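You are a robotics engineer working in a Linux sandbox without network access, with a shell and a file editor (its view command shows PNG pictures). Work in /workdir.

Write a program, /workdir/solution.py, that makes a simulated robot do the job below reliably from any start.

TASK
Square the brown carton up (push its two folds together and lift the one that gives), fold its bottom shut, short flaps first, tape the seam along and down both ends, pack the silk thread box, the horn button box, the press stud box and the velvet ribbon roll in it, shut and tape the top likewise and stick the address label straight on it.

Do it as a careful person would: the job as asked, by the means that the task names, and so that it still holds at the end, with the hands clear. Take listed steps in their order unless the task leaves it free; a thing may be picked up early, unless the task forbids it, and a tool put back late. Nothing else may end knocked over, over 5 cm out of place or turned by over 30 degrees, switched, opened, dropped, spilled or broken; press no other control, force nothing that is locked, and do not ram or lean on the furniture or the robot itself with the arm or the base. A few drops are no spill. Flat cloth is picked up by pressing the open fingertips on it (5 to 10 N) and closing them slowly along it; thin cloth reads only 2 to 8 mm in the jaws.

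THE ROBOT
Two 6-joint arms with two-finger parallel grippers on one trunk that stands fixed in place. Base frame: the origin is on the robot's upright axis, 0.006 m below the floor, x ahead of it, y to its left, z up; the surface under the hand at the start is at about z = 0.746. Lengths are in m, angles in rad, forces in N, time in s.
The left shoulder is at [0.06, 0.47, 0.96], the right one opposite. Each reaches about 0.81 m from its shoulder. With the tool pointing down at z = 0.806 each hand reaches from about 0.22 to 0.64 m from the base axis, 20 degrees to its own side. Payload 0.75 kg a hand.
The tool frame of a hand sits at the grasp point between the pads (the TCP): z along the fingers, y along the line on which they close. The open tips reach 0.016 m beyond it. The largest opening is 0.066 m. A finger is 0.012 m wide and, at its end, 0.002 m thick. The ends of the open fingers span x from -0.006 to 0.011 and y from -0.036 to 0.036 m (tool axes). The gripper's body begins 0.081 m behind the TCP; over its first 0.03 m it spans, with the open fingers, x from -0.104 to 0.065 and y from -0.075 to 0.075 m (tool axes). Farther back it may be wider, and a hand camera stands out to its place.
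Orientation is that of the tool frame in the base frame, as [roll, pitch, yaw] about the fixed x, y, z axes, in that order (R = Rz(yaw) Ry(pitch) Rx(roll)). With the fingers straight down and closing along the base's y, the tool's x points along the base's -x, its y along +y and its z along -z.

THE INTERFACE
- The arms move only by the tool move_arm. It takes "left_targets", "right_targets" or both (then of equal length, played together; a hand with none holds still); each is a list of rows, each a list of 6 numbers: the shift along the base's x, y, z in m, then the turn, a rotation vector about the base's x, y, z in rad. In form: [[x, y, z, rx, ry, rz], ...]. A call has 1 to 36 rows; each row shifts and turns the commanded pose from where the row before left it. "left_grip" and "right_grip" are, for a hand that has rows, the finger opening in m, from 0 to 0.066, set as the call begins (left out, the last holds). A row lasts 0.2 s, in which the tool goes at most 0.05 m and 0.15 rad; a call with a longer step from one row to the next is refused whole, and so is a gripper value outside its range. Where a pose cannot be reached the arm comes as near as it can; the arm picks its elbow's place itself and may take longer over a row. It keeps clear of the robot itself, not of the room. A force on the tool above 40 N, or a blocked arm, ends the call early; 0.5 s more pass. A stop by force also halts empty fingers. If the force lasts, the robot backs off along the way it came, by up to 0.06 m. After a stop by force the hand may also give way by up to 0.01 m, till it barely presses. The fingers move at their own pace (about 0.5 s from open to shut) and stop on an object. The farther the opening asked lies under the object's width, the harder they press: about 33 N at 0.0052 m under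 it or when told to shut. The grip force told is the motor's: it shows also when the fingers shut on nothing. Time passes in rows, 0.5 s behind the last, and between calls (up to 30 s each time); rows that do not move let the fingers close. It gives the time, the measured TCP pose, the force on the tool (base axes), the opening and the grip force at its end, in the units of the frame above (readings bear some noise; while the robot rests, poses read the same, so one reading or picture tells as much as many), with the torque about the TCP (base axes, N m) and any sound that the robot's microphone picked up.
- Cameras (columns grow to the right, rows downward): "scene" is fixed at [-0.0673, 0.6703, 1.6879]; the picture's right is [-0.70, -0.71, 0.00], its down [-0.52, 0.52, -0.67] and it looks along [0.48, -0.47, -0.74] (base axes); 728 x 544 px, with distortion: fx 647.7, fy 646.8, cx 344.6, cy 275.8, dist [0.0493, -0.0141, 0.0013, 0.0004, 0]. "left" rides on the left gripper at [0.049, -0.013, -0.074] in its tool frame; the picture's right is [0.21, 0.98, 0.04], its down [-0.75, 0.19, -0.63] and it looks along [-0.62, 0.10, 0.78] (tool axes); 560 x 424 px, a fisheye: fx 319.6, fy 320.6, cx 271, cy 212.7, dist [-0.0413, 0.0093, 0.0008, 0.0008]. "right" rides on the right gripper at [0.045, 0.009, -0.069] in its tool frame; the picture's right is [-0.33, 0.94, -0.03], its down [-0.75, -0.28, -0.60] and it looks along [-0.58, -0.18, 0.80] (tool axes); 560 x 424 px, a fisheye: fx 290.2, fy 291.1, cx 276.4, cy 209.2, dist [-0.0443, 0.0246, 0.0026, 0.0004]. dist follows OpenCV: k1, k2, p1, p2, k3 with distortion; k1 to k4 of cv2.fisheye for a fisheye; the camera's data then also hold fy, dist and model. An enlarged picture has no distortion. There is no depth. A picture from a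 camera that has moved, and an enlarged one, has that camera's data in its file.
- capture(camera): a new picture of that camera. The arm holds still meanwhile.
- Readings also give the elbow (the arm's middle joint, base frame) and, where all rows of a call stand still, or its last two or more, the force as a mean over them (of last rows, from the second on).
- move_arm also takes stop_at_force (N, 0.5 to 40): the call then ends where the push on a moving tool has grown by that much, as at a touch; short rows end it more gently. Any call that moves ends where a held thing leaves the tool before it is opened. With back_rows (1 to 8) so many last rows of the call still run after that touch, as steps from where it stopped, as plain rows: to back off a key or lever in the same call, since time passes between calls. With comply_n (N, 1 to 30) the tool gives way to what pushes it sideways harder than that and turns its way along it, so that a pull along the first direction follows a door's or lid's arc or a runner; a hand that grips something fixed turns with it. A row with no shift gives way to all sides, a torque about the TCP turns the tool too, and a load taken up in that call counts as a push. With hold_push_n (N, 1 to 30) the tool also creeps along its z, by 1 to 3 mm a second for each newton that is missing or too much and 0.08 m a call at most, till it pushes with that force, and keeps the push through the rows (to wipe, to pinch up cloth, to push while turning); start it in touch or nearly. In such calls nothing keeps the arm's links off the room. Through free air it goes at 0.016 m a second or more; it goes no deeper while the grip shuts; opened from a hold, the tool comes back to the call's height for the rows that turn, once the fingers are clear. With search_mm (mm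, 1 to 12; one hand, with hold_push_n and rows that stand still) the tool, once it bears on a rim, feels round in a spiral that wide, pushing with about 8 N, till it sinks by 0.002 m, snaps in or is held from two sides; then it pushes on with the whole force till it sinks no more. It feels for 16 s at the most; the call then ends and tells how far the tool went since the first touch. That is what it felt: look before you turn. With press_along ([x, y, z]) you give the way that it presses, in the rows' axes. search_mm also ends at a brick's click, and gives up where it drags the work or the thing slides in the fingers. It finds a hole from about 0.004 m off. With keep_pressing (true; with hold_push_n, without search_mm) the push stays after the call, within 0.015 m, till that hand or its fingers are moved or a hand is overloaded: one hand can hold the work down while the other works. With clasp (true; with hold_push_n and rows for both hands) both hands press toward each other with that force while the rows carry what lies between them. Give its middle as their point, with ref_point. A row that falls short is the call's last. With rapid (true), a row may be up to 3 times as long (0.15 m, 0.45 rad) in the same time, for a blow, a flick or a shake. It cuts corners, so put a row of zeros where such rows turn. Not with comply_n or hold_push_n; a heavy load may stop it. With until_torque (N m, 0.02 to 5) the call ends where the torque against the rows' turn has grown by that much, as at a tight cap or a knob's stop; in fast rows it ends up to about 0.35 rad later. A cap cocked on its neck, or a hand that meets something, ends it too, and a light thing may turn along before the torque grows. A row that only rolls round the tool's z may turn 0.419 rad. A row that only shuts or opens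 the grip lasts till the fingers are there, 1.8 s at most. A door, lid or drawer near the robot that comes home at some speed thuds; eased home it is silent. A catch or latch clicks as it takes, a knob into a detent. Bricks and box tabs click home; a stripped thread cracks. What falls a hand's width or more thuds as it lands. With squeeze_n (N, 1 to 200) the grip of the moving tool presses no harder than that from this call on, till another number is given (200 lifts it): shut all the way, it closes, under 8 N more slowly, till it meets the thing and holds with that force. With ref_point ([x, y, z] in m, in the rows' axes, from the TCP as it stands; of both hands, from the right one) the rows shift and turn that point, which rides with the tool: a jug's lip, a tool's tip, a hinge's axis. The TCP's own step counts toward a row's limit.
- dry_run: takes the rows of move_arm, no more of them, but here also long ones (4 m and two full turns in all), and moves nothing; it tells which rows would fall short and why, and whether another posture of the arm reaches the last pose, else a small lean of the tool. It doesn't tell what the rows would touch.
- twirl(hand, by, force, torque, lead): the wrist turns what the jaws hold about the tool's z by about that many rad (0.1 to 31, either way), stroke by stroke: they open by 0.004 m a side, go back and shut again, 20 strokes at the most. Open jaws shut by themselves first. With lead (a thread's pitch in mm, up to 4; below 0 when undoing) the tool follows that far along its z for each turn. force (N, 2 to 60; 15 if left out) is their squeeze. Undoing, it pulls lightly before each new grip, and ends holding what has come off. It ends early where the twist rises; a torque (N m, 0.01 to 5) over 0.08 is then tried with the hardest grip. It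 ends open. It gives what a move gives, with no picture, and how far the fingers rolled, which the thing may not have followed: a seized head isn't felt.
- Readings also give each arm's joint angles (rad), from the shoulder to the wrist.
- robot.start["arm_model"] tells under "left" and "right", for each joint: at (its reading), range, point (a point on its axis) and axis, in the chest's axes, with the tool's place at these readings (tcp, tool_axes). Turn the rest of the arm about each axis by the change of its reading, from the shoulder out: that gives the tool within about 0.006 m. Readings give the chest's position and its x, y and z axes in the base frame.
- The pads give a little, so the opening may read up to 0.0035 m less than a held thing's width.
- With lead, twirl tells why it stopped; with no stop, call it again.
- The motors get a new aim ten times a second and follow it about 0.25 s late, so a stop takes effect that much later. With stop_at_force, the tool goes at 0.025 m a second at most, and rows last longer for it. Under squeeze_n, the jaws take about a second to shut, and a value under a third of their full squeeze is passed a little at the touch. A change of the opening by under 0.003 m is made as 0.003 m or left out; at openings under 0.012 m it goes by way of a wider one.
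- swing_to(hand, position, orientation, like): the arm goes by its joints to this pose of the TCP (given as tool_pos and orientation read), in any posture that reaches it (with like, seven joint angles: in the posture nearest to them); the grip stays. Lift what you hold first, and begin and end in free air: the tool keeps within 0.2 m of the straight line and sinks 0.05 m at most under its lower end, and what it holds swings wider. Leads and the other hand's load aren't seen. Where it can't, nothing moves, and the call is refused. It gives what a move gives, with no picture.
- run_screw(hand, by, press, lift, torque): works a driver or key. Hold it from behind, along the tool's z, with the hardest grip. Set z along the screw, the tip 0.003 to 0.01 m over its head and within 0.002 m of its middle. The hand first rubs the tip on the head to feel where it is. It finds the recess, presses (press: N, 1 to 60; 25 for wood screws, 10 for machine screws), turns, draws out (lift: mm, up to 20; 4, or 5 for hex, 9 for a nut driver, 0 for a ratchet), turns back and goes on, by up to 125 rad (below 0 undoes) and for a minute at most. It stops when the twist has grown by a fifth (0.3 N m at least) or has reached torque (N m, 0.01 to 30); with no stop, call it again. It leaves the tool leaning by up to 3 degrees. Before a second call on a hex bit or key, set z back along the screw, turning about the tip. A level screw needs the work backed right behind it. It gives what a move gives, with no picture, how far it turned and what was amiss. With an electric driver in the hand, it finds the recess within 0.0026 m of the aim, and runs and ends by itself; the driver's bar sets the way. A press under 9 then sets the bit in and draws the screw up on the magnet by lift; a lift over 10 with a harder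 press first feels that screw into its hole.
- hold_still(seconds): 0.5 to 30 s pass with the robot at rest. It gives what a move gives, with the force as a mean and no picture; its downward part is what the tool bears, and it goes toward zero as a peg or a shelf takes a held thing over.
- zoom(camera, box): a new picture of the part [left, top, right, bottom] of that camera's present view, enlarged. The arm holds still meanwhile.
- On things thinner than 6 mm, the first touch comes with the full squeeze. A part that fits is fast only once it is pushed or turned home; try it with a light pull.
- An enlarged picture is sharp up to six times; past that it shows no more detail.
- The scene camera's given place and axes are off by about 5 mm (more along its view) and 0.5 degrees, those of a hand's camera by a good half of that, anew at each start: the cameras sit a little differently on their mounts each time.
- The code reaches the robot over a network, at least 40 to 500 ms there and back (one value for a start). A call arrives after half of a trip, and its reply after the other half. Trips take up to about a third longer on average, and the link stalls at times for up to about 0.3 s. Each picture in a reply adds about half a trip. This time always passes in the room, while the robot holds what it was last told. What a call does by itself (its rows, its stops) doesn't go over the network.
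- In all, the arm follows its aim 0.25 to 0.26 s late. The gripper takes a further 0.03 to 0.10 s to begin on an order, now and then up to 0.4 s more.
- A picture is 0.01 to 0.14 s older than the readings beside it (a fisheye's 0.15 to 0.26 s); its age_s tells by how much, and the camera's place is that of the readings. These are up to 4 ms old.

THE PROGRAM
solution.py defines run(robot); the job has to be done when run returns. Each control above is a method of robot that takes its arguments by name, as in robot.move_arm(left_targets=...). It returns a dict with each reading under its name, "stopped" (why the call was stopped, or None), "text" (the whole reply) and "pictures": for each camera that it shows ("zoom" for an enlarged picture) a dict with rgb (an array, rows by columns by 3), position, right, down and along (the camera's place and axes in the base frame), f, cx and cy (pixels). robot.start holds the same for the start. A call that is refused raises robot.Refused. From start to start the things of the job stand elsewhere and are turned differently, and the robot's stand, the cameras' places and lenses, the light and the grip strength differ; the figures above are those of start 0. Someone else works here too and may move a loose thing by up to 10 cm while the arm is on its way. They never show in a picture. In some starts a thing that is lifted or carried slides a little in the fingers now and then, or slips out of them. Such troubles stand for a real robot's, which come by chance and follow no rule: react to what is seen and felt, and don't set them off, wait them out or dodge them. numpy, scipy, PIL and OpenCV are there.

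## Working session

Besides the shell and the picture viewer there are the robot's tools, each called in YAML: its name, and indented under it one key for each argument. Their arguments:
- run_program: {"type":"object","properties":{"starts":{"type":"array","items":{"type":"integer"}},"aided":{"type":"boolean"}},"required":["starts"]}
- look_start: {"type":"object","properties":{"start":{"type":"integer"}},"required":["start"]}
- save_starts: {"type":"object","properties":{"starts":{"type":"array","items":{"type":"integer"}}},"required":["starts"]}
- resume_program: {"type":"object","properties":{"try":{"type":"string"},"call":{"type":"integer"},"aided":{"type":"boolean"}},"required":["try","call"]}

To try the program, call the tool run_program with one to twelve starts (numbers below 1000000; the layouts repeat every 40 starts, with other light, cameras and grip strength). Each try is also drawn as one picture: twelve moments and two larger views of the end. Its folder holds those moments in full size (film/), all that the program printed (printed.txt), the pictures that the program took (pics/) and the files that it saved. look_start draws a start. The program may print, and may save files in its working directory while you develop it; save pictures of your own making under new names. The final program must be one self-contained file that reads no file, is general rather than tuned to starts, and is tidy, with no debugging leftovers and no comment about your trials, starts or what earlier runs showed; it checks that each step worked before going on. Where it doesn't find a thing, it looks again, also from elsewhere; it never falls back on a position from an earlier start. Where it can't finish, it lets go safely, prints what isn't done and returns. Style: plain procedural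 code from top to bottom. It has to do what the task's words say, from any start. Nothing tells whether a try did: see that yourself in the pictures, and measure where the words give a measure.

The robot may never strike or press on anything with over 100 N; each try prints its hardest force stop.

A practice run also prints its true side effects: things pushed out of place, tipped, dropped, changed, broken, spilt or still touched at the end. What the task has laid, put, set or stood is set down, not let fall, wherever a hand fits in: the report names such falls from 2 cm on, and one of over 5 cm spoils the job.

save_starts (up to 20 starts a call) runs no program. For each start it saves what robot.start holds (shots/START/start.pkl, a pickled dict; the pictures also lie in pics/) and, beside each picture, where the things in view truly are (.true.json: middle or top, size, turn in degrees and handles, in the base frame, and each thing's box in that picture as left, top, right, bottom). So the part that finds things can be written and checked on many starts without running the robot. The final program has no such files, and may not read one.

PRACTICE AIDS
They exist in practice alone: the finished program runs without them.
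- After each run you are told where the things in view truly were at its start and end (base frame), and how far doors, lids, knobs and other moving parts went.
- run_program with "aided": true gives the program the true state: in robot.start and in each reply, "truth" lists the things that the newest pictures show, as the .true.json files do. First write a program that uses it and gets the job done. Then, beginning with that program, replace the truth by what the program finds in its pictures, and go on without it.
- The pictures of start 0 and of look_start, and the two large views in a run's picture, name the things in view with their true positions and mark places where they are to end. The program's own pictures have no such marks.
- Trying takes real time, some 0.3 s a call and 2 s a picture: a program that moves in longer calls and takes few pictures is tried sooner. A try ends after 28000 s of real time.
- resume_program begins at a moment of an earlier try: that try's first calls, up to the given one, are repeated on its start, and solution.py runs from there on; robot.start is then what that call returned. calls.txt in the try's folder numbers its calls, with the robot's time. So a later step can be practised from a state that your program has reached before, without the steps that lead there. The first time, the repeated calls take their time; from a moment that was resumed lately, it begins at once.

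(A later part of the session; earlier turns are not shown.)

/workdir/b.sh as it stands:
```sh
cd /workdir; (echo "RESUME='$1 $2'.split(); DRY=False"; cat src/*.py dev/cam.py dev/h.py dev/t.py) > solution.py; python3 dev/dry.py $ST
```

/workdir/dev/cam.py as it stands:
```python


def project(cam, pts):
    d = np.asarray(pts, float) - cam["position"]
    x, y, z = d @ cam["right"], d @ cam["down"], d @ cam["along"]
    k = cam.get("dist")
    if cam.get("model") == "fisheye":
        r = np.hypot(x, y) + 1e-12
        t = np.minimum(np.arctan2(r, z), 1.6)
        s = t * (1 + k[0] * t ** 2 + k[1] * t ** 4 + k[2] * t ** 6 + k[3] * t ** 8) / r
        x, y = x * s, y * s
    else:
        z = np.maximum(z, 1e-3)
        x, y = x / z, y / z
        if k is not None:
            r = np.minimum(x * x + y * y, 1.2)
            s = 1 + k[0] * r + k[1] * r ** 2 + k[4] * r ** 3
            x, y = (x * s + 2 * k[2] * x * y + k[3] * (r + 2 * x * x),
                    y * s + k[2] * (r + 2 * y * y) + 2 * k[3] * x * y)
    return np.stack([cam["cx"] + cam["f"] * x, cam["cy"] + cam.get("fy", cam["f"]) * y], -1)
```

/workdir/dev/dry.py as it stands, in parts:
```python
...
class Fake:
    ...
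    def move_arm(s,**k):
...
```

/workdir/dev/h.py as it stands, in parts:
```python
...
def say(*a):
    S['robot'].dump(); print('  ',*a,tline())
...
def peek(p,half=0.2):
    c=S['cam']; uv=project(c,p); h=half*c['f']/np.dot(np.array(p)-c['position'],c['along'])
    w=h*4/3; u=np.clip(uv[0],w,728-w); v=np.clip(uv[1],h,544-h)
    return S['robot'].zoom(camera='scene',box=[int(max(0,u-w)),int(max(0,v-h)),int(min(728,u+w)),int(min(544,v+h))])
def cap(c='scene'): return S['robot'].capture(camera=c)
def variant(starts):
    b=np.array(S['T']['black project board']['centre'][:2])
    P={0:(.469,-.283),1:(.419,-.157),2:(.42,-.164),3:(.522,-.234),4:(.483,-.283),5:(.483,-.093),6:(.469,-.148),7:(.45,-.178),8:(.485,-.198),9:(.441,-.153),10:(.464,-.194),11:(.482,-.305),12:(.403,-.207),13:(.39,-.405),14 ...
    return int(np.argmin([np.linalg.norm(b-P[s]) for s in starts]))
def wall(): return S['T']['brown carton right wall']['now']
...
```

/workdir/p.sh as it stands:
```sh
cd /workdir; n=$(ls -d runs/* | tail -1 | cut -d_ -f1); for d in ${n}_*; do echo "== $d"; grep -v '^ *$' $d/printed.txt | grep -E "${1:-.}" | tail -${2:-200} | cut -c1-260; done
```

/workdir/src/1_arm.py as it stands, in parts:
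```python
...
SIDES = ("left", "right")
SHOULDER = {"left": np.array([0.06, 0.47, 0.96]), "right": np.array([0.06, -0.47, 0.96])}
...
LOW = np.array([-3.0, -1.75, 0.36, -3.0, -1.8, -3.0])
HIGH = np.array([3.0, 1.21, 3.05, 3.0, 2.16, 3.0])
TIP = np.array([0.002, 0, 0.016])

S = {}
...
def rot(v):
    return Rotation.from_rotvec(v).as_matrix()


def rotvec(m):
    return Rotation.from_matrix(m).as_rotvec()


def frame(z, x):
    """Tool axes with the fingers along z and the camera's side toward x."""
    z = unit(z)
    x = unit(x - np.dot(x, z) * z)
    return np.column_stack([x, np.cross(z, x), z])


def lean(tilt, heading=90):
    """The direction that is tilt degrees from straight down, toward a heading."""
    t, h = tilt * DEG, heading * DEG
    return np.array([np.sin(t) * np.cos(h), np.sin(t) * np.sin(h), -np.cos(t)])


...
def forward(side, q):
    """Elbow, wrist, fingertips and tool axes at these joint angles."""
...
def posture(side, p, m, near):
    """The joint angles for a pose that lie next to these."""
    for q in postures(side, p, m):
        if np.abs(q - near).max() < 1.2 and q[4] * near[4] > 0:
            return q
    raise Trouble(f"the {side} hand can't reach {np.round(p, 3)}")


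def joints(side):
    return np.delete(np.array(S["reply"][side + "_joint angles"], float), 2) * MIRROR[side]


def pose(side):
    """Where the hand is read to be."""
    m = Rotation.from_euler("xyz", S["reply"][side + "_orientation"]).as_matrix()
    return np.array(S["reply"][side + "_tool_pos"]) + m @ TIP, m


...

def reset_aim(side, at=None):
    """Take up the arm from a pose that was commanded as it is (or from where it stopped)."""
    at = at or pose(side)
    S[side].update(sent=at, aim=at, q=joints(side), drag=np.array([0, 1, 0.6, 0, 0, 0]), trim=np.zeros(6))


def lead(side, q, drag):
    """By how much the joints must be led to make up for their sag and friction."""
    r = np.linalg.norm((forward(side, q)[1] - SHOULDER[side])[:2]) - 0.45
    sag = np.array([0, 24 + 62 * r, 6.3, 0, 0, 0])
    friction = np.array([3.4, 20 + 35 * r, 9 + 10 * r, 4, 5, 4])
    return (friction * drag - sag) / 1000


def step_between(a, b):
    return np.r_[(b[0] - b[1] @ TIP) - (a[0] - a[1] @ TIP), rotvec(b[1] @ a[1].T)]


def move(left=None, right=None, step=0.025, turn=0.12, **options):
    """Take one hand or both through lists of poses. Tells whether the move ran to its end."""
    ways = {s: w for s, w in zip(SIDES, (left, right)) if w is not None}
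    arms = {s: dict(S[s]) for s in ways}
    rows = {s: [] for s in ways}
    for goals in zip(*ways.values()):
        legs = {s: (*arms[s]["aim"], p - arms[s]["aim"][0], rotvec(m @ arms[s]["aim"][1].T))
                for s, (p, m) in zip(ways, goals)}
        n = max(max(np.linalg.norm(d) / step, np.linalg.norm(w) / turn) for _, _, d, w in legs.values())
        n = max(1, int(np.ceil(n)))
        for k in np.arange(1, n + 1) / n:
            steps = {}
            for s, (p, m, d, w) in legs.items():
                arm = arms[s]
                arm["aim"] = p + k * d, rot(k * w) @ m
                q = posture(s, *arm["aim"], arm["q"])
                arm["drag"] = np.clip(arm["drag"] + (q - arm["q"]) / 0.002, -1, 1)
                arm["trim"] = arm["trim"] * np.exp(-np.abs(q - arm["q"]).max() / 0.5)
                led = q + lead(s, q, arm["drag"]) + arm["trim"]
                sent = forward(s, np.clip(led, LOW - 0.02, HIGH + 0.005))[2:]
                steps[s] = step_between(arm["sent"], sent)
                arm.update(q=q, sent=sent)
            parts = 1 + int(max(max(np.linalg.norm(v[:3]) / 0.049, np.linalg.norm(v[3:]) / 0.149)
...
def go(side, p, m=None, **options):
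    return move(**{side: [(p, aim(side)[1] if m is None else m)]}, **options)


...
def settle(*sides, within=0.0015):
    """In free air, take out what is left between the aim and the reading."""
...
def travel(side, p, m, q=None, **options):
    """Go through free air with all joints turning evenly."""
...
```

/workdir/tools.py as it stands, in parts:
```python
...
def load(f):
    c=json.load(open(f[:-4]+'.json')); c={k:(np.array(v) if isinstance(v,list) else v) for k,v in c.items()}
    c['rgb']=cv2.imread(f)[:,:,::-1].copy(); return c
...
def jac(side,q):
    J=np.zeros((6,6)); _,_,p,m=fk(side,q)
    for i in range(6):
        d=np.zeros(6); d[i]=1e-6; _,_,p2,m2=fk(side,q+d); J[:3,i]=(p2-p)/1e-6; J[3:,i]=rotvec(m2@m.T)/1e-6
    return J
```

View /workdir/pics/m.png

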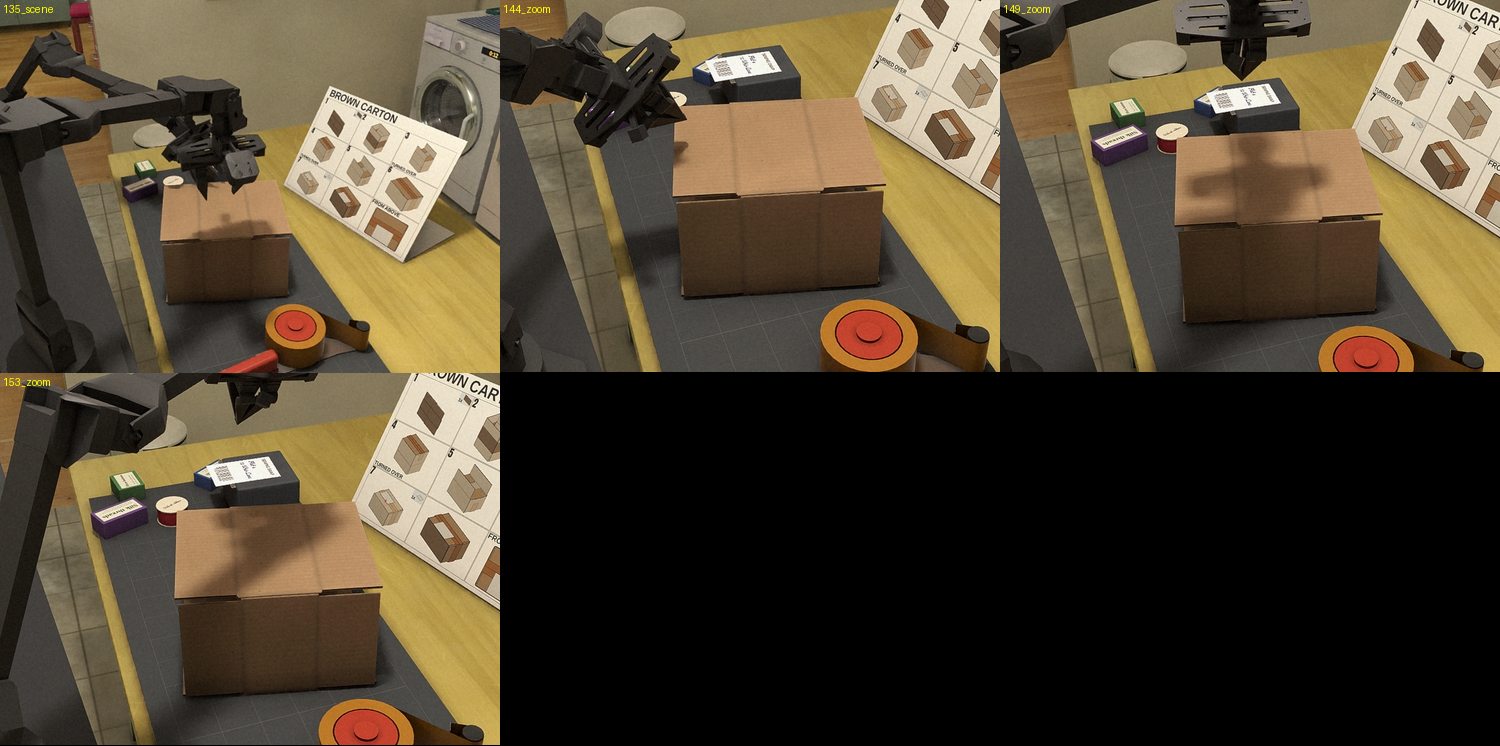

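```bash
cd /workdir && grep -v '^ *$' runs/009_start7/printed.txt | tail -46 | sed -E 's/ +/ /g; s/\] \[[^]]*\] F/] F/; s/BW=[0-9.]+ LW=[0-9.]+//' | cut -c1-100 | paste -sd' ' | sed -E 's/(RW=[0-9.]+)/\1\n/g'; grep -v '^ *$' runs/010_start7/printed.txt | head -31 | sed -E 's/ +/ /g; s/\] \[[^]]*\] F/] F/; s/BW=[0-9.]+ LW=[0-9.]+//' | cut -c1-100 | paste -sd' ' | sed -E 's/(RW=[0-9.]+)/\1\n/g'
```

```text
R 46.0 [ 0.41 -0.366 0.777] e [ -5. -19. -3.] F [-4.7, -18.6, -0.8] g 0.0201  L 46.0 [0.452 0.021 0.769] e [12. 18. 6.] F [-10.5, 23.8, 13.5] g 0.021   T carton[0.47, -0.099, 0.755] y-95.0 t0  RW=2.0
  R 47.1 [ 0.411 -0.366 0.777] e [ -4. -22. -3.] F [-3.9, -21.2, -0.4] g 0.0204  L 47.1 [0.453 0.021 0.769] e [14. 20. 6.] F [-11.0, 26.9, 12.8] g 0.021   T carton[0.471, -0.099, 0.755] y-94.0 t0  RW=2.1
  R 48.2 [ 0.412 -0.364 0.777] e [ -4. -23. -3.] F [-4.9, -24.4, 0.2] g 0.0204  L 48.2 [0.453 0.021 0.769] e [15. 22. 6.] F [-11.7, 27.6, 14.9] g 0.021   T carton[0.471, -0.099, 0.755] y-94.0 t0  RW=3.2
  R 49.3 [ 0.413 -0.364 0.778] e [ -3. -26. -2.] F [-4.7, -26.9, 1.3] g 0.0204  L 49.3 [0.454 0.022 0.769] e [17. 25. 6.] F [-11.7, 29.3, 14.3] g 0.021   T carton[0.472, -0.098, 0.755] y-94.0 t0  RW=3.3
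  R 50.4 [ 0.414 -0.364 0.778] e [ -2. -29. -2.] F [-6.6, -28.1, 0.9] g 0.0204  L 50.4 [0.454 0.022 0.769] e [19. 26. 6.] F [-9.9, 29.2, 14.8] g 0.021   T carton[0.473, -0.098, 0.755] y-94.0 t0  RW=3.5
  R 51.8 [ 0.416 -0.365 0.779] e [ -0. -33. -1.] F [3.1, -1.7, -0.2] g 0.0201 stopped in row 1 (left h L 51.8 [0.455 0.022 0.769] e [21. 28. 6.] F [-1.9, 1.9, 4.2] g 0.021 stopped in row 1 (left hand): t  T carton[0.474, -0.098, 0.755] y-94.0 t0  RW=3.6
  R 52.9 [ 0.416 -0.365 0.778] e [-0. -3. -0.] F [-0.9, -4.1, 0.8] g 0.0204  L 52.9 [0.455 0.022 0.769] e [1. 2. 0.] F [-5.5, 6.6, 2.9] g 0.0207   T carton[0.474, -0.098, 0.755] y-94.0 t0  RW=3.5
  R 54.0 [ 0.416 -0.364 0.778] e [-0. -6. -0.] F [-1.1, -5.7, 0.1] g 0.0204  L 54.0 [0.455 0.022 0.769] e [3. 4. 0.] F [-3.5, 7.0, 3.8] g 0.0204   T carton[0.475, -0.098, 0.755] y-94.0 t0  RW=3.4
  R 55.1 [ 0.416 -0.363 0.778] e [-1. -7. -0.] F [-3.0, -7.1, 0.7] g 0.0204  L 55.1 [0.456 0.023 0.769] e [5. 7. 1.] F [-8.5, 13.4, 1.1] g 0.0204   T carton[0.475, -0.097, 0.755] y-94.0 t0  RW=3.4
   T carton[0.475, -0.097, 0.755] y-94.0 t0  RW=3.4
   T carton[0.475, -0.097, 0.755] y-94.0 t0  RW=3.4
  R 57.3 [ 0.415 -0.362 0.778] e [-2. -7. -4.] F [-2.9, -6.4, -1.8] g 0.0204   T carton[0.475, -0.097, 0.755] y-94.0 t0  RW=3.3
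  R 58.4 [ 0.413 -0.362 0.778] e [-4. -7. -8.] F [-1.6, -5.5, -4.8] g 0.0204   T carton[0.475, -0.097, 0.755] y-95.0 t0  RW=3.2
  R 59.5 [ 0.412 -0.362 0.78 ] e [ -5. -7. -11.] F [-1.1, -5.1, -5.6] g 0.0204   T carton[0.474, -0.097, 0.755] y-95.0 t0  RW=3.2
  R 60.6 [ 0.412 -0.362 0.784] e [ -5. -6. -11.] F [-1.4, -5.2, -5.2] g 0.0204   T carton[0.474, -0.097, 0.756] y-95.0 t1  RW=3.2
  R 61.7 [ 0.412 -0.362 0.788] e [ -5. -6. -11.] F [-1.3, -5.5, -6.0] g 0.0204   T carton[0.474, -0.097, 0.758] y-95.0 t1  RW=3.2
  R 62.8 [ 0.412 -0.362 0.792] e [ -5. -6. -11.] F [-0.2, -4.5, -5.3] g 0.0204   T carton[0.474, -0.097, 0.759] y-95.0 t2  RW=3.2
  R 63.9 [ 0.412 -0.361 0.797] e [ -5. -6. -10.] F [-1.0, -3.8, -5.6] g 0.0204   T carton[0.474, -0.097, 0.76] y-95.0 t3  RW=3.2
  R 65.0 [ 0.412 -0.361 0.8 ] e [ -5. -5. -10.] F [-1.0, -4.5, -6.0] g 0.0204   T carton[0.475, -0.097, 0.761] y-95.0 t3  RW=3.2
   T carton[0.475, -0.097, 0.761] y-94.0 t3  RW=3.2
 
cmd restored from /workdir/runs/009_start7/cmd.pkl  T carton[0.472, -0.098, 0.755] y-94.0 t0  RW=3.3
  R 50.4 [ 0.412 -0.363 0.784] e [ -4. -26. -11.] F [-3.1, -24.5, -4.0] g 0.0204  L 50.4 [0.454 0.022 0.769] e [17. 25. 6.] F [-10.8, 28.8, 14.3] g 0.021   T carton[0.472, -0.098, 0.755] y-94.0 t0  RW=5.7
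  R 51.5 [ 0.412 -0.362 0.793] e [ -3. -26. -10.] F [-3.1, -23.9, -3.6] g 0.0204  L 51.5 [0.454 0.022 0.769] e [17. 25. 6.] F [-10.9, 28.8, 15.6] g 0.021   T carton[0.472, -0.098, 0.755] y-94.0 t0  RW=9.0
  R 52.6 [ 0.412 -0.36 0.802] e [ -4. -21. -8.] F [-2.0, -20.0, -3.2] g 0.0204  L 52.6 [0.454 0.022 0.769] e [15. 21. 6.] F [-2.4, 20.1, 14.9] g 0.021   T carton[0.472, -0.099, 0.755] y-94.0 t0  RW=12.6
  R 53.6 [ 0.411 -0.358 0.814] e [ -4. -16. -7.] F [-2.4, -15.2, -4.1] g 0.0201  L 53.6 [0.454 0.021 0.769] e [12. 16. 6.] F [3.6, 10.8, 14.0] g 0.021   T carton[0.472, -0.099, 0.755] y-94.0 t0  RW=17.0
  R 54.8 [ 0.409 -0.354 0.823] e [ -6. -10. -7.] F [-1.5, -9.4, -3.9] g 0.0201  L 54.8 [0.454 0.022 0.769] e [ 9. 11. 5.] F [6.5, 5.4, 14.1] g 0.021   T carton[0.471, -0.099, 0.755] y-95.0 t0  RW=20.9
   T carton[0.471, -0.099, 0.755] y-95.0 t0  RW=21.0
  R 56.5 [ 0.409 -0.353 0.836] e [-6. -7. -7.] F [-1.2, -4.4, -5.0] g 0.0201  L 56.5 [0.454 0.022 0.769] e [5. 5. 5.] F [8.1, -0.5, 11.1] g 0.0207   T carton[0.471, -0.099, 0.758] y-95.0 t2  RW=21.3
  R 57.6 [ 0.41 -0.349 0.847] e [-5. -8. -8.] F [-0.3, -6.5, -4.3] g 0.0201  L 57.6 [0.454 0.022 0.769] e [5. 5. 5.] F [8.2, -2.0, 11.0] g 0.0207   T carton[0.471, -0.099, 0.76] y-95.0 t3  RW=23.7
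  R 58.6 [ 0.412 -0.332 0.868] e [-4. -7. -8.] F [-0.8, -4.9, -4.6] g 0.0201  L 58.6 [0.454 0.022 0.769] e [5. 5. 5.] F [7.1, -2.0, 11.9] g 0.0207   T carton[0.471, -0.1, 0.757] y-95.0 t1  RW=37.7
  R 59.7 [ 0.415 -0.313 0.886] e [-4. -7. -8.] F [0.3, -3.5, -3.9] g 0.0201  L 59.7 [0.454 0.022 0.769] e [5. 5. 5.] F [7.2, -0.6, 11.3] g 0.0207   T carton[0.471, -0.1, 0.756] y-95.0 t1  RW=48.8
  R 60.8 [ 0.417 -0.292 0.901] e [-3. -6. -9.] F [-0.3, -2.9, -4.4] g 0.0201 
```

```bash
cd /workdir && cat > /tmp/a.py <<'E'
exec(open('/workdir/tools.py').read())
L=[]
for s in (1,6,9): L+=[(x[0],x[1],x[2],x[5],x[6]) for x in pickle.load(open(f'runs/020_start{s}/log.pkl','rb'))]
T=np.array([jac(s,q).T@np.r_[F,M] for s,qc,q,F,M in L if s=='right']); E=np.array([q-qc for s,qc,q,F,M in L if s=='right'])
for j in range(6): print(j,np.polyfit(T[:,j],E[:,j]*1000,1).round(1),np.corrcoef(T[:,j],E[:,j])[0,1].round(2),np.abs(T[:,j]).mean().round(2))
RESUME=[]; G={}; exec(open('src/1_arm.py').read(),G)
for run,n in (('021_start7',112),('022_start7',118),('027_start7',6)):
    f=open(f'runs/{run}/state.pkl','rb')
    while True:
        i,d=pickle.load(f)
        if i==n: break
    r=d['reply']
    for s in('left','right'):
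        q=joints(r,s); qc=G['posture'](s,*d[s]['sent'],q); t=jac(s,q).T@np.r_[r[s+'_contact_force'],r[s+'_wrist_torque']]
        print(s,((q-qc)*1000).round(),t.round(2))
for s in range(20):
    T={}
    for f in glob.glob(f'shots/{s}/pics/*.true.json'):
        t=json.load(open(f)); T.update({x['name']:x for x in (t if isinstance(t,list) else t['things'])})
    b=T['black project board']; B=rot(Z*(b['yaw']+90)*np.pi/180)
    t=T['brown carton left wall']; o=np.array(t['centre'])+B@[-0.035,0.075,0]
    print(s,round(np.linalg.norm((o-SHOULDER['left'])[:2]),3),b['yaw']+90,end=' | ')
E
python3 /tmp/a.py
```

```text
0 [1.9 0.1] 0.39 0.56
1 [ 8.  17.2] 0.49 0.95
2 [4.  5.4] 0.84 1.99
3 [ 5.8 -1.2] 0.33 0.26
4 [-0.3  0.4] -0.07 1.21
5 [16.4 -0.7] 0.09 0.03
left [ 33.   3.  35.   6. -12.  16.] [ 4.86  0.25  2.12  0.97  1.61 -0.05]
right [-24.   2.  13. -21.  -6.   1.] [-2.35  0.29  2.96 -1.36 -0.32 -0.11]
left [ 35.  53.  22.  16. -10.   7.] [ 8.56  1.66 -0.48  1.15 -2.96  0.04]
right [-20.  32.  14. -12. -16.  -2.] [-3.08  2.38  2.9  -1.32 -1.89  0.03]
left [-0. -1.  1. -1. -0. -1.] [0.04 0.11 0.84 0.02 0.46 0.01]
right [-19.  28. -16.  23.  36. -22.] [-1.73 -2.17 -3.94 -0.11 -2.29 -0.  ]
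0 0.714 0.0 | 1 0.575 -11.0 | 2 0.561 0.0 | 3 0.677 2.0 | 4 0.702 -5.0 | 5 0.53 12.0 | 6 0.604 -12.0 | 7 0.6 -6.0 | 8 0.614 7.0 | 9 0.569 -3.0 | 10 0.613 -1.0 | 11 0.716 -3.0 | 12 0.602 -10.0 | 13 0.777 -15.0 | 14 0.74 -5.0 | 15 0.631 -13.0 | 16 0.574 2.0 | 17 0.551 14.0 | 18 0.627 1.0 | 19 0.537 13.0 | 
```

```bash
cd /workdir && python3 - <<'E'
s=open('src/1_arm.py').read()
a=s.index('def reset_aim'); b=s.index('def go(')
s=s[:a]+'''def reset_aim(side, at=None):
    """Take up the arm from a pose that was commanded as it is (or from where it stopped)."""
    at = at or pose(side)
    S[side] = dict(sent=at, aim=at, q=joints(side), drag=np.array([0, 1, 0.6, 0, 0, 0]), trim=np.zeros(6),
                   push=np.zeros(3), strain=np.zeros(6))


def lead(side, q, drag):
    """By how much the joints must be led to make up for their sag and friction."""
    r = np.linalg.norm((forward(side, q)[1] - SHOULDER[side])[:2]) - 0.45
    sag = np.array([0, 24 + 62 * r, 6.3, 0, 0, 0])
    friction = np.array([3.4, 20 + 35 * r, 9 + 10 * r, 4, 5, 4])
    return (friction * drag - sag) / 1000


def strain(side, q, force):
    """By how much the joints must be led for the fingertips to push with a force."""
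    if not force.any():
        return np.zeros(6)
    tip = forward(side, q)[2]
    return np.array([(forward(side, q + d)[2] - tip) @ force for d in np.eye(6) * 1e-4]) / 1e-4 / STIFFNESS


def step_between(a, b):
    return np.r_[(b[0] - b[1] @ TIP) - (a[0] - a[1] @ TIP), rotvec(b[1] @ a[1].T)]


def advance(side, arm, p, m, push):
    """Move an arm's aim on to a pose, and give the row that leads there."""
    q = posture(side, p, m, arm["q"])
    bent = strain(side, q, push)
    drag = np.clip(arm["drag"] + (q + bent - arm["q"] - arm["strain"]) / 0.002, -1, 1)
    trim = arm["trim"] * np.exp(-np.abs(q - arm["q"]).max() / 0.5)
    sent = forward(side, np.clip(q + bent + lead(side, q, drag) + trim, LOW - 0.04, HIGH + 0.005))[2:]
    row = step_between(arm["sent"], sent)
    arm.update(sent=sent, aim=(p, m), q=q, drag=drag, trim=trim, push=push, strain=bent)
    return row


def move(left=None, right=None, step=0.025, turn=0.12, **options):
    """Take one hand or both through lists of poses. A third item in a pose is a force to push with there.

    Tells whether the move ran to its end."""
    ways = {s: w for s, w in zip(SIDES, (left, right)) if w is not None}
    arms = {s: dict(S[s]) for s in ways}
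    rows = {s: [] for s in ways}
    for goals in zip(*ways.values()):
        legs = {}
        for s, (p, m, *push) in zip(ways, goals):
            (p0, m0), f0 = arms[s]["aim"], arms[s]["push"]
            legs[s] = p0, m0, f0, p - p0, rotvec(m @ m0.T), sum(push) - f0
        n = max(max(np.linalg.norm(leg[3]) / step, np.linalg.norm(leg[4]) / turn) for leg in legs.values())
        n = max(1, int(np.ceil(n)))
        for k in np.arange(1, n + 1) / n:
            steps = {s: advance(s, arms[s], p + k * dp, rot(k * dm) @ m, f + k * df)
                     for s, (p, m, f, dp, dm, df) in legs.items()}
            parts = 1 + int(max(max(np.linalg.norm(v[:3]) / 0.049, np.linalg.norm(v[3:]) / 0.149)
                                for v in steps.values()))
            for s in ways:
                rows[s] += [(steps[s] / parts).tolist()] * parts
    for i in range(0, max(map(len, rows.values())), 36):
        S["reply"] = S["robot"].move_arm(**{s + "_targets": rows[s][i:i + 36] for s in ways}, **options)
        if S["reply"]["stopped"] or "out of reach" in S["reply"]["text"]:
            for s in ways:
                reset_aim(s)
            return False
    S.update(arms)
    return True


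'''+s[b:]
s=s.replace("TIP = np","STIFFNESS = np.array([190, 265, 227, 80, 100, 20])\nTIP = np")
open('src/1_arm.py','w').write(s)
E
cat >> dev/h.py <<'E'
def flat():
    t=S['T']['brown carton left wall']; i=S['T']['brown carton inside']; C=rot(Z*(i['yaw']+90)*D)
    o=np.array(t['centre'])+C@[0,0.075,0]; o[2]=S['T']['black project board']['foot_top_z'][1]
    return o,C
E
cat > dev/t.py <<'E'
def main(robot):
    o,C=flat(); v=variant([1,2,9,16]); x,y=C[:,0],C[:,1]
    mL=C@frame(lean(24,-90),-Y); mR=C@frame(lean(25,90),Y); w=[0,0.015,0,0.015][v]; F=[20,20,28,28][v]
    pl=o+C@[-0.025,0.018,0]; pr=o+C@[-0.025,-0.378,0]
    travel('left',pl+Z*0.1,mL,left_grip=w); travel('right',pr+Z*0.1,mR,right_grip=w)
    move([(pl+Z*0.02,mL)],[(pr+Z*0.02,mR)]); settle(*SIDES)
    move([(pl-Z*0.008,mL)],[(pr-Z*0.008,mR)],step=0.006)
    pl[2],pr[2]=pose('left')[0][2],pose('right')[0][2]; say(pl[2]-o[2],pr[2]-o[2])
    for h in(0.005,0.007,0.003,0.009):
        move([(pl,mL,-Z*2)],[(pr+Z*h,mR)]); settle('right',within=0.0007)
        a,b=pl-y*0.012,pr+y*0.012+Z*h
        move([(a,mL,-Z*2-y*f) for f in np.linspace(0,F,5)],[(b,mR,y*f) for f in np.linspace(0,F,5)],step=0.004)
        arc=lambda t:b+0.15*(y*(np.cos(2*D)-np.cos(t*D))+Z*(np.sin(t*D)-np.sin(2*D)))
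        fo=lambda t:np.interp(t,[6,12,25,50],[F,16,9,5])
        def lift(ts): move([(a,mL,-Z*2-y*fo(t)) for t in ts],[(arc(t),mR,y*fo(t)) for t in ts],step=0.006)
        lift([3,4,5,6,7]); lift([9,12]); cap()
        if wall()>5: break
        lift([8,3])
    lift([15,20,25]); lift([30,35,40]); lift([45,50,55,60]); peek(o-y*0.15,0.25)
E
ST=2 sh b.sh
```

```text
12 L[397 -14 800] e[ -2 -36 45] 6d F[ 0 -1 0] g15.0 R[ 392 -333 754] e[-7 17 -2] 2d F[0 0 0] g15.0   arm_model: {'left': {'at': [0.88191, 0.17017, 0.00017, 1.30149, 0.00192, 1.68337, 0.88069], 'range'
13 L[397 -11 795] e[ -2 -33 40] 6d F[ 0 -1 0] g15.0 R[ 397 -332 776] e[-2 17 6] 2d F[0 0 0] g15.0   arm_model: {'left': {'at': [0.88191, 0.17017, 0.00017, 1.30149, 0.00192, 1.68337, 0.88069], 'range':
14 L[394 3 775] e[ -5 -19 20] 3d F[ 0 -1 0] g15.0 R[ 398 -333 789] e[-1 14 7] 2d F[0 0 0] g15.0   arm_model: {'left': {'at': [0.88191, 0.17017, 0.00017, 1.30149, 0.00192, 1.68337, 0.88069], 'range': [
Traceback (most recent call last):
  File "/workdir/solution.py", line 305, in run
    try: main(S['robot'])
  File "/workdir/solution.py", line 346, in main
    if wall()>5: break
  File "/workdir/solution.py", line 317, in wall
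    def wall(): return S['T']['brown carton right wall']['now']
KeyError: 'brown carton right wall'

END 15 24
```

run_program:
  starts: [1,2,9,16]
  aided: true

```text
start 1: the program ran to its end; ended at 74 s after 46 calls; force stops 1, the hardest at 40 N; side effects: the hand isn't clear of swap ribbon; picture: runs/032_start1/film.png
truly, at the start (base frame, m): brown carton middle [0.439, -0.085, 0.747], turned -101.0 degrees; silk thread box middle [0.356, 0.124, 0.76], turned -93.0 degrees; brown carton inside top [0.395, -0.076, 0.823], turned -101.0 degrees; horn button box middle [0.359, 0.227, 0.759], turned 81.0 degrees; press stud box middle [0.465, 0.207, 0.757], turned -19.0 degrees; velvet ribbon roll middle [0.439, 0.065, 0.758], turned -178.0 degrees; address label middle [0.556, 0.121, 0.82], turned -101.0 degrees; brown carton front bottom flap middle [0.352, -0.067, 0.747], turned to 0.0 degrees (shut 90.0, open 0.0); brown carton left bottom flap middle [0.361, -0.039, 0.753], turned to 0.0 degrees (shut 90.0, open 0.0); brown carton back bottom flap middle [0.322, -0.214, 0.756], turned to 0.0 degrees (shut 90.0, open 0.0); brown carton left wall middle [0.445, -0.055, 0.753], turned to 2.0 degrees (shut 90.0, open 0.0); black project board middle [0.419, -0.157, 0.739], turned -101.0 degrees; brown carton back wall middle [0.409, -0.232, 0.756], turned to 178.0 degrees (shut 90.0, open 0.0); brown carton right bottom flap middle [0.32, -0.245, 0.749], turned to -0.0 degrees (shut 90.0, open 0.0); brown carton right wall middle [0.403, -0.262, 0.749], turned to 2.0 degrees (shut 90.0, open 0.0); brown carton left top flap middle [0.528, -0.072, 0.753], turned to 0.0 degrees (shut 90.0, open 0.0)
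truly, at the end (base frame, m): brown carton middle [0.443, -0.076, 0.747], turned -103.0 degrees; silk thread box middle [0.356, 0.124, 0.76], turned -93.0 degrees; brown carton inside top [0.399, -0.066, 0.823], turned -103.0 degrees; horn button box middle [0.359, 0.227, 0.759], turned 81.0 degrees; press stud box middle [0.465, 0.207, 0.757], turned -19.0 degrees; velvet ribbon roll middle [0.442, 0.06, 0.758], turned -179.0 degrees; address label middle [0.556, 0.121, 0.82], turned -101.0 degrees; brown carton left wall middle [0.449, -0.046, 0.753], turned to 2.0 degrees (shut 90.0, open 0.0); brown carton left bottom flap middle [0.366, -0.027, 0.753], turned to 0.0 degrees (shut 90.0, open 0.0); brown carton front bottom flap middle [0.356, -0.056, 0.747], turned to 0.0 degrees (shut 90.0, open 0.0); brown carton left top flap middle [0.532, -0.065, 0.753], turned to 0.0 degrees (shut 90.0, open 0.0); brown carton right wall middle [0.403, -0.251, 0.749], turned to 2.0 degrees (shut 90.0, open 0.0); brown carton back wall middle [0.409, -0.222, 0.756], turned to 178.0 degrees (shut 90.0, open 0.0); brown carton right bottom flap middle [0.32, -0.232, 0.749], turned to -0.0 degrees (shut 90.0, open 0.0); brown carton back bottom flap middle [0.323, -0.202, 0.756], turned to 0.0 degrees (shut 90.0, open 0.0); brown carton front top flap middle [0.529, -0.095, 0.747], turned to 0.0 degrees (shut 90.0, open 0.0)
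truly, parts that move: brown carton front bottom flap turns from 90 (shut) to 0 (open) degrees: 0 at the start, 0 to 0 on the way, 0 at the end; brown carton left bottom flap turns from 90 (shut) to 0 (open) degrees: 0 at the start, 0 to 0 on the way, 0 at the end; brown carton back bottom flap turns from 90 (shut) to 0 (open) degrees: 0 at the start, 0 to 0 on the way, 0 at the end; brown carton left wall turns from 90 (shut) to 0 (open) degrees: 2 at the start, 2 to 2 on the way, 2 at the end; brown carton back wall turns from 90 (shut) to 0 (open) degrees: 178 at the start, 178 to 178 on the way, 178 at the end; brown carton right bottom flap turns from 90 (shut) to 0 (open) degrees: -0 at the start, -0 to -0 on the way, -0 at the end; brown carton right wall turns from 90 (shut) to 0 (open) degrees: 2 at the start, 2 to 2 on the way, 2 at the end; brown carton left top flap turns from 90 (shut) to 0 (open) degrees: 0 at the start, 0 to 0 on the way, 0 at the end

start 2: the program ran to its end; ended at 66 s after 45 calls; force stops 0; side effects: the hand isn't clear of swap carton; picture: runs/032_start2/film.png
truly, at the start (base frame, m): brown carton middle [0.424, -0.089, 0.758], turned -90.0 degrees; silk thread box middle [0.288, 0.1, 0.772], turned 90.0 degrees; brown carton inside top [0.38, -0.089, 0.835], turned -90.0 degrees; horn button box middle [0.346, 0.249, 0.771], turned 147.0 degrees; press stud box middle [0.48, 0.257, 0.769], turned -102.0 degrees; velvet ribbon roll middle [0.377, 0.079, 0.77], turned 155.0 degrees; address label middle [0.498, 0.136, 0.832], turned -90.0 degrees; brown carton left bottom flap middle [0.339, -0.059, 0.765], turned to 0.0 degrees (shut 90.0, open 0.0); brown carton front bottom flap middle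 [0.336, -0.089, 0.758], turned to 0.0 degrees (shut 90.0, open 0.0); brown carton left wall middle [0.424, -0.059, 0.765], turned to 2.0 degrees (shut 90.0, open 0.0); brown carton back bottom flap middle [0.336, -0.239, 0.768], turned to 0.0 degrees (shut 90.0, open 0.0); black project board middle [0.42, -0.164, 0.751], turned -90.0 degrees; brown carton back wall middle [0.425, -0.239, 0.768], turned to 178.0 degrees (shut 90.0, open 0.0); brown carton right bottom flap middle [0.34, -0.269, 0.761], turned to -0.0 degrees (shut 90.0, open 0.0); brown carton left top flap middle [0.509, -0.058, 0.765], turned to 0.0 degrees (shut 90.0, open 0.0); brown carton front top flap middle [0.513, -0.088, 0.758], turned to 0.0 degrees (shut 90.0, open 0.0)
truly, at the end (base frame, m): brown carton middle [0.429, -0.073, 0.758], turned -93.0 degrees; silk thread box middle [0.288, 0.1, 0.772], turned 90.0 degrees; brown carton inside top [0.384, -0.071, 0.835], turned -93.0 degrees; horn button box middle [0.346, 0.249, 0.771], turned 147.0 degrees; press stud box middle [0.48, 0.257, 0.769], turned -102.0 degrees; velvet ribbon roll middle [0.371, 0.088, 0.77], turned 153.0 degrees; address label middle [0.498, 0.136, 0.832], turned -90.0 degrees; brown carton left wall middle [0.431, -0.043, 0.765], turned to 2.0 degrees (shut 90.0, open 0.0); brown carton left bottom flap middle [0.346, -0.039, 0.765], turned to 0.0 degrees (shut 90.0, open 0.0); brown carton front bottom flap middle [0.34, -0.069, 0.758], turned to 0.0 degrees (shut 90.0, open 0.0); brown carton left top flap middle [0.515, -0.048, 0.765], turned to 0.0 degrees (shut 90.0, open 0.0); brown carton right wall middle [0.419, -0.253, 0.761], turned to 2.0 degrees (shut 90.0, open 0.0); brown carton back wall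 middle [0.421, -0.223, 0.768], turned to 178.0 degrees (shut 90.0, open 0.0); brown carton front top flap middle [0.518, -0.078, 0.758], turned to 0.0 degrees (shut 90.0, open 0.0); label feeder middle [0.524, 0.137, 0.794], turned -90.0 degrees; brown carton right bottom flap middle [0.335, -0.249, 0.761], turned to -0.0 degrees (shut 90.0, open 0.0)
truly, parts that move: brown carton left bottom flap turns from 90 (shut) to 0 (open) degrees: 0 at the start, 0 to 0 on the way, 0 at the end; brown carton front bottom flap turns from 90 (shut) to 0 (open) degrees: 0 at the start, 0 to 0 on the way, 0 at the end; brown carton left wall turns from 90 (shut) to 0 (open) degrees: 2 at the start, 2 to 2 on the way, 2 at the end; brown carton back bottom flap turns from 90 (shut) to 0 (open) degrees: 0 at the start, 0 to 0 on the way, 0 at the end; brown carton back wall turns from 90 (shut) to 0 (open) degrees: 178 at the start, 178 to 178 on the way, 178 at the end; brown carton right bottom flap turns from 90 (shut) to 0 (open) degrees: -0 at the start, -0 to -0 on the way, -0 at the end; brown carton left top flap turns from 90 (shut) to 0 (open) degrees: 0 at the start, 0 to 0 on the way, 0 at the end; brown carton front top flap turns from 90 (shut) to 0 (open) degrees: 0 at the start, 0 to 0 on the way, 0 at the end

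start 9: the program ran to its end; ended at 61 s after 45 calls; force stops 0; side effects: swap carton left bottom is still touched; picture: runs/032_start9/film.png
truly, at the start (base frame, m): brown carton middle [0.449, -0.078, 0.745], turned -93.0 degrees; silk thread box middle [0.343, 0.147, 0.76], turned -145.0 degrees; brown carton inside top [0.405, -0.076, 0.821], turned -93.0 degrees; horn button box middle [0.376, 0.245, 0.759], turned 87.0 degrees; press stud box middle [0.566, 0.259, 0.757], turned 161.0 degrees; velvet ribbon roll middle [0.427, 0.128, 0.757], turned 50.0 degrees; address label middle [0.535, 0.143, 0.818], turned -93.0 degrees; label feeder middle [0.561, 0.142, 0.78], turned -93.0 degrees; brown carton front bottom flap middle [0.361, -0.074, 0.745], turned to 0.0 degrees (shut 90.0, open 0.0); brown carton left bottom flap middle [0.366, -0.044, 0.751], turned to 0.0 degrees (shut 90.0, open 0.0); brown carton back bottom flap middle [0.353, -0.223, 0.754], turned to 0.0 degrees (shut 90.0, open 0.0); brown carton left wall middle [0.451, -0.048, 0.751], turned to 2.0 degrees (shut 90.0, open 0.0); brown carton right bottom flap middle [0.356, -0.254, 0.747], turned to -0.0 degrees (shut 90.0, open 0.0); black project board middle [0.441, -0.153, 0.737], turned -93.0 degrees; brown carton back wall middle [0.442, -0.228, 0.754], turned to 178.0 degrees (shut 90.0, open 0.0); brown carton right wall middle [0.44, -0.258, 0.747], turned to 2.0 degrees (shut 90.0, open 0.0)
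truly, at the end (base frame, m): brown carton middle [0.476, -0.028, 0.745], turned -101.0 degrees; silk thread box middle [0.343, 0.147, 0.76], turned -145.0 degrees; brown carton inside top [0.432, -0.02, 0.821], turned -101.0 degrees; horn button box middle [0.376, 0.245, 0.759], turned 87.0 degrees; press stud box middle [0.566, 0.259, 0.757], turned 161.0 degrees; velvet ribbon roll middle [0.427, 0.128, 0.757], turned 50.0 degrees; address label middle [0.535, 0.143, 0.818], turned -93.0 degrees; brown carton left bottom flap middle [0.398, 0.017, 0.751], turned to 0.3 degrees (shut 90.0, open 0.0); brown carton front bottom flap middle [0.389, -0.012, 0.745], turned to -0.0 degrees (shut 90.0, open 0.0); brown carton left wall middle [0.482, 0.001, 0.751], turned to 2.0 degrees (shut 90.0, open 0.0); brown carton left top flap middle [0.565, -0.015, 0.751], turned to 0.0 degrees (shut 90.0, open 0.0); brown carton front top flap middle [0.563, -0.045, 0.745], turned to 0.0 degrees (shut 90.0, open 0.0); brown carton right wall middle [0.442, -0.205, 0.747], turned to 2.0 degrees (shut 90.0, open 0.0); brown carton back wall middle [0.448, -0.176, 0.754], turned to 178.0 degrees (shut 90.0, open 0.0); label feeder middle [0.561, 0.142, 0.78], turned -93.0 degrees; brown carton right bottom flap middle [0.359, -0.189, 0.747], turned to -0.0 degrees (shut 90.0, open 0.0)
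truly, parts that move: brown carton front bottom flap turns from 90 (shut) to 0 (open) degrees: 0 at the start, 0 to 0 on the way, -0 at the end; brown carton left bottom flap turns from 90 (shut) to 0 (open) degrees: 0 at the start, 0 to 0.4 on the way, 0.3 at the end; brown carton back bottom flap turns from 90 (shut) to 0 (open) degrees: 0 at the start, 0 to 0 on the way, 0 at the end; brown carton left wall turns from 90 (shut) to 0 (open) degrees: 2 at the start, 2 to 2 on the way, 2 at the end; brown carton right bottom flap turns from 90 (shut) to 0 (open) degrees: -0 at the start, -0 to -0 on the way, -0 at the end; brown carton back wall turns from 90 (shut) to 0 (open) degrees: 178 at the start, 178 to 178 on the way, 178 at the end; brown carton right wall turns from 90 (shut) to 0 (open) degrees: 2 at the start, 2 to 2 on the way, 2 at the end; brown carton left top flap turns from 90 (shut) to 0 (open) degrees: 0 at the start, 0 to 0 on the way, 0 at the end

start 16: the program ran to its end; ended at 22 s after 15 calls; force stops 0; side effects: the hand isn't clear of swap carton; picture: runs/032_start16/film.png
truly, at the start (base frame, m): brown carton middle [0.482, -0.061, 0.744], turned -88.0 degrees; silk thread box middle [0.341, 0.125, 0.759], turned 92.0 degrees; brown carton inside top [0.438, -0.063, 0.82], turned -88.0 degrees; horn button box middle [0.408, 0.234, 0.758], turned -67.0 degrees; press stud box middle [0.323, 0.015, 0.756], turned 76.0 degrees; velvet ribbon roll middle [0.433, 0.089, 0.756], turned -91.0 degrees; address label middle [0.55, 0.166, 0.817], turned -88.0 degrees; brown carton left bottom flap middle [0.396, -0.034, 0.75], turned to 0.0 degrees (shut 90.0, open 0.0); brown carton front bottom flap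 middle [0.393, -0.064, 0.744], turned to 0.0 degrees (shut 90.0, open 0.0); label feeder middle [0.576, 0.167, 0.779], turned -88.0 degrees; brown carton back bottom flap middle [0.398, -0.214, 0.753], turned to 0.0 degrees (shut 90.0, open 0.0); brown carton left wall middle [0.481, -0.031, 0.75], turned to 2.0 degrees (shut 90.0, open 0.0); brown carton back wall middle [0.487, -0.211, 0.753], turned to 178.0 degrees (shut 90.0, open 0.0); black project board middle [0.479, -0.136, 0.736], turned -88.0 degrees; brown carton left top flap middle [0.566, -0.028, 0.75], turned to 0.0 degrees (shut 90.0, open 0.0); brown carton front top flap middle [0.571, -0.058, 0.744], turned to 0.0 degrees (shut 90.0, open 0.0)
truly, at the end (base frame, m): brown carton middle [0.488, -0.033, 0.744], turned -92.0 degrees; silk thread box middle [0.341, 0.125, 0.759], turned 92.0 degrees; horn button box middle [0.408, 0.234, 0.758], turned -67.0 degrees; press stud box middle [0.323, 0.015, 0.756], turned 76.0 degrees; velvet ribbon roll middle [0.411, 0.114, 0.756], turned -91.0 degrees; address label middle [0.55, 0.166, 0.817], turned -88.0 degrees; brown carton left bottom flap middle [0.404, 0.0, 0.75], turned to 0.0 degrees (shut 90.0, open 0.0); brown carton left wall middle [0.489, -0.003, 0.75], turned to 2.0 degrees (shut 90.0, open 0.0); brown carton front bottom flap middle [0.399, -0.03, 0.744], turned to 0.0 degrees (shut 90.0, open 0.0); brown carton right wall middle [0.481, -0.214, 0.746], turned to 2.0 degrees (shut 90.0, open 0.0); brown carton right bottom flap middle [0.396, -0.21, 0.746], turned to -0.0 degrees (shut 90.0, open 0.0); brown carton back wall middle [0.482, -0.183, 0.753], turned to 178.0 degrees (shut 90.0, open 0.0); brown carton left top flap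 middle [0.574, -0.006, 0.75], turned to 0.0 degrees (shut 90.0, open 0.0); brown carton right top flap middle [0.566, -0.216, 0.746], turned to -0.0 degrees (shut 90.0, open 0.0); red tape gun middle [0.498, -0.457, 0.771], turned 12.0 degrees; brown carton back bottom flap middle [0.393, -0.18, 0.753], turned to 0.0 degrees (shut 90.0, open 0.0)
truly, parts that move: brown carton left bottom flap turns from 90 (shut) to 0 (open) degrees: 0 at the start, 0 to 0 on the way, 0 at the end; brown carton front bottom flap turns from 90 (shut) to 0 (open) degrees: 0 at the start, 0 to 0 on the way, 0 at the end; brown carton back bottom flap turns from 90 (shut) to 0 (open) degrees: 0 at the start, 0 to 0 on the way, 0 at the end; brown carton left wall turns from 90 (shut) to 0 (open) degrees: 2 at the start, 2 to 2 on the way, 2 at the end; brown carton back wall turns from 90 (shut) to 0 (open) degrees: 178 at the start, 178 to 178 on the way, 178 at the end; brown carton left top flap turns from 90 (shut) to 0 (open) degrees: 0 at the start, 0 to 0 on the way, 0 at the end; brown carton front top flap turns from 90 (shut) to 0 (open) degrees: 0 at the start, 0 to 0 on the way, 0 at the end; brown carton back top flap turns from 90 (shut) to 0 (open) degrees: 0 at the start, 0 to 0 on the way, 0 at the end
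```

```bash
cd /workdir && sh p.sh '\||^  |END|stop' | sed -E 's/ g[0-9.]+//g; s/ [0-9]d//g' | cut -c1-170
```

```text
== runs/032_start1
1 L[438 41 854] e[-1 0 9] F[-8 7 1]   | c[439,-85,747] y-101 t0 
7 L[448 31 778] e[0 0 0] F[ 5 -5 2] R[ 364 -348 747] e[0 0 0] F[-1 0 5] stopped in row 5 (left hand): the force on the tool passed its limit at 40 N (the readings are fro
   0.03265840958132604 0.002101880482453189 
12 L[419 1 799] e[-17 -28 21] F[ 0 1 -3] R[ 367 -322 757] e[ 2 13 5] F[-2 0 -4]   | c[441,-78,747] y-102 t0 
30 L[422 1 802] e[-14 -29 24] F[-2 1 -3] R[ 366 -321 756] e[ 1 15 6] F[-2 -1 -4]   | c[443,-76,747] y-103 t0 
END 46 73
== runs/032_start16
1 L[454 61 851] e[1 0 9] F[-6 5 2]   | c[482,-61,744] y-88 t0 
   0.013827292874300734 -0.0006498070560414515 
12 L[435 17 766] e[-18 -33 10] F[ 0 -1 -5] R[ 457 -291 749] e[-9 32 3] F[-3 -2 -3]   | c[487,-34,744] y-92 t0 
13 L[438 19 767] e[-15 -30 11] F[ 5 -5 -2] R[ 458 -292 763] e[-9 30 4] F[ 2 1 -5]   | c[488,-33,744] y-92 t0 
  File "solution.py", line 305, in run
    try: main(S['robot'])
         ~~~~^^^^^^^^^^^^
  File "solution.py", line 346, in main
    if wall()>5: break
       ~~~~^^
  File "solution.py", line 317, in wall
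    def wall(): return S['T']['brown carton right wall']['now']
                       ~~~~~~^^^^^^^^^^^^^^^^^^^^^^^^^^^
END 15 22
== runs/032_start2
1 L[399 36 865] e[0 2 8] F[ 2 -2 4]   | c[424,-89,758] y-90 t0 
   0.00496017323227671 0.002498241994234318 
10 L[390 -2 775] e[ -9 -24 13] F[ 0 2 -4] R[ 396 -333 768] e[-3 17 3] F[-2 -2 0]   | c[428,-76,758] y-92 t0 
11 L[391 -2 775] e[ -8 -24 13] F[ 3 -3 -3] R[ 394 -332 781] e[-5 17 3] F[-2 0 -5]   | c[428,-75,758] y-92 t0 
28 L[391 -1 776] e[ -8 -23 15] F[ 0 0 -4] R[ 393 -333 764] e[-6 17 1] F[-2 -1 -3]   | c[429,-74,758] y-93 t0 
29 L[391 -2 777] e[ -8 -24 15] F[ 2 -3 -4] R[ 393 -332 778] e[-6 17 3] F[-2 0 -6]   | c[429,-73,758] y-93 t0 
END 45 65
== runs/032_start9
1 L[434 45 852] e[ 3 -1 9] F[-7 7 0]   | c[449,-78,745] y-93 t0 
   0.0021246005030065573 -0.0013055353604416453 
10 L[417 -2 764] e[-13 -36 19] F[ 4 -4 -4] R[ 405 -312 751] e[-5 26 5] F[-2 -2 -6]   | c[456,-59,745] y-96 t0 
14 L[417 -1 764] e[-13 -35 19] F[ 5 -4 -4] R[ 405 -312 758] e[-6 25 9] F[-3 -1 3]   | c[456,-58,745] y-96 t0 
15 L[434 43 753] e[ 3 -3 8] F[ 6 -9 1] R[ 410 -348 751] e[-1 1 2] F[2 0 2]   | c[463,-37,745] y-99 t0 
19 L[416 -2 768] e[-14 -37 23] F[ 0 2 -3] R[ 405 -312 754] e[-6 26 5] F[-1 0 -4]   | c[462,-47,745] y-98 t0 
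24 L[432 44 754] e[ 1 -2 8] F[ 7 -8 0] R[ 408 -350 748] e[-2 0 4] F[1 1 3]   | c[468,-28,745] y-100 t0 
25 R[ 411 -350 745] e[ 1 -1 1] F[-5 0 4]   | c[468,-27,745] y-100 t0 
28 L[418 -1 769] e[-13 -35 24] F[-1 2 -3] R[ 408 -311 751] e[-3 26 6] F[-2 -1 -5]   | c[470,-36,745] y-99 t0 
33 L[433 44 754] e[ 2 -3 9] F[ 7 -8 -2] R[ 409 -349 751] e[-1 0 1] F[ 7 0 -5]   | c[474,-21,745] y-101 t0 
37 L[415 -2 765] e[-16 -36 20] F[ 0 0 -5] R[ 405 -312 757] e[-5 25 6] F[-1 0 -4]   | c[476,-30,745] y-101 t0 
43 L[421 20 754] e[ -9 -14 9] F[-4 -3 10] R[ 413 -297 850] e[1 6 8] F[ 0 0 -5]   | c[476,-29,745] y-101 t0 
44 L[421 20 754] e[ -9 -14 9] F[ 0 -7 10] R[ 415 -258 884] e[0 4 9] F[-1 -1 -4]   | c[476,-28,745] y-101 t0 
END 45 61
```

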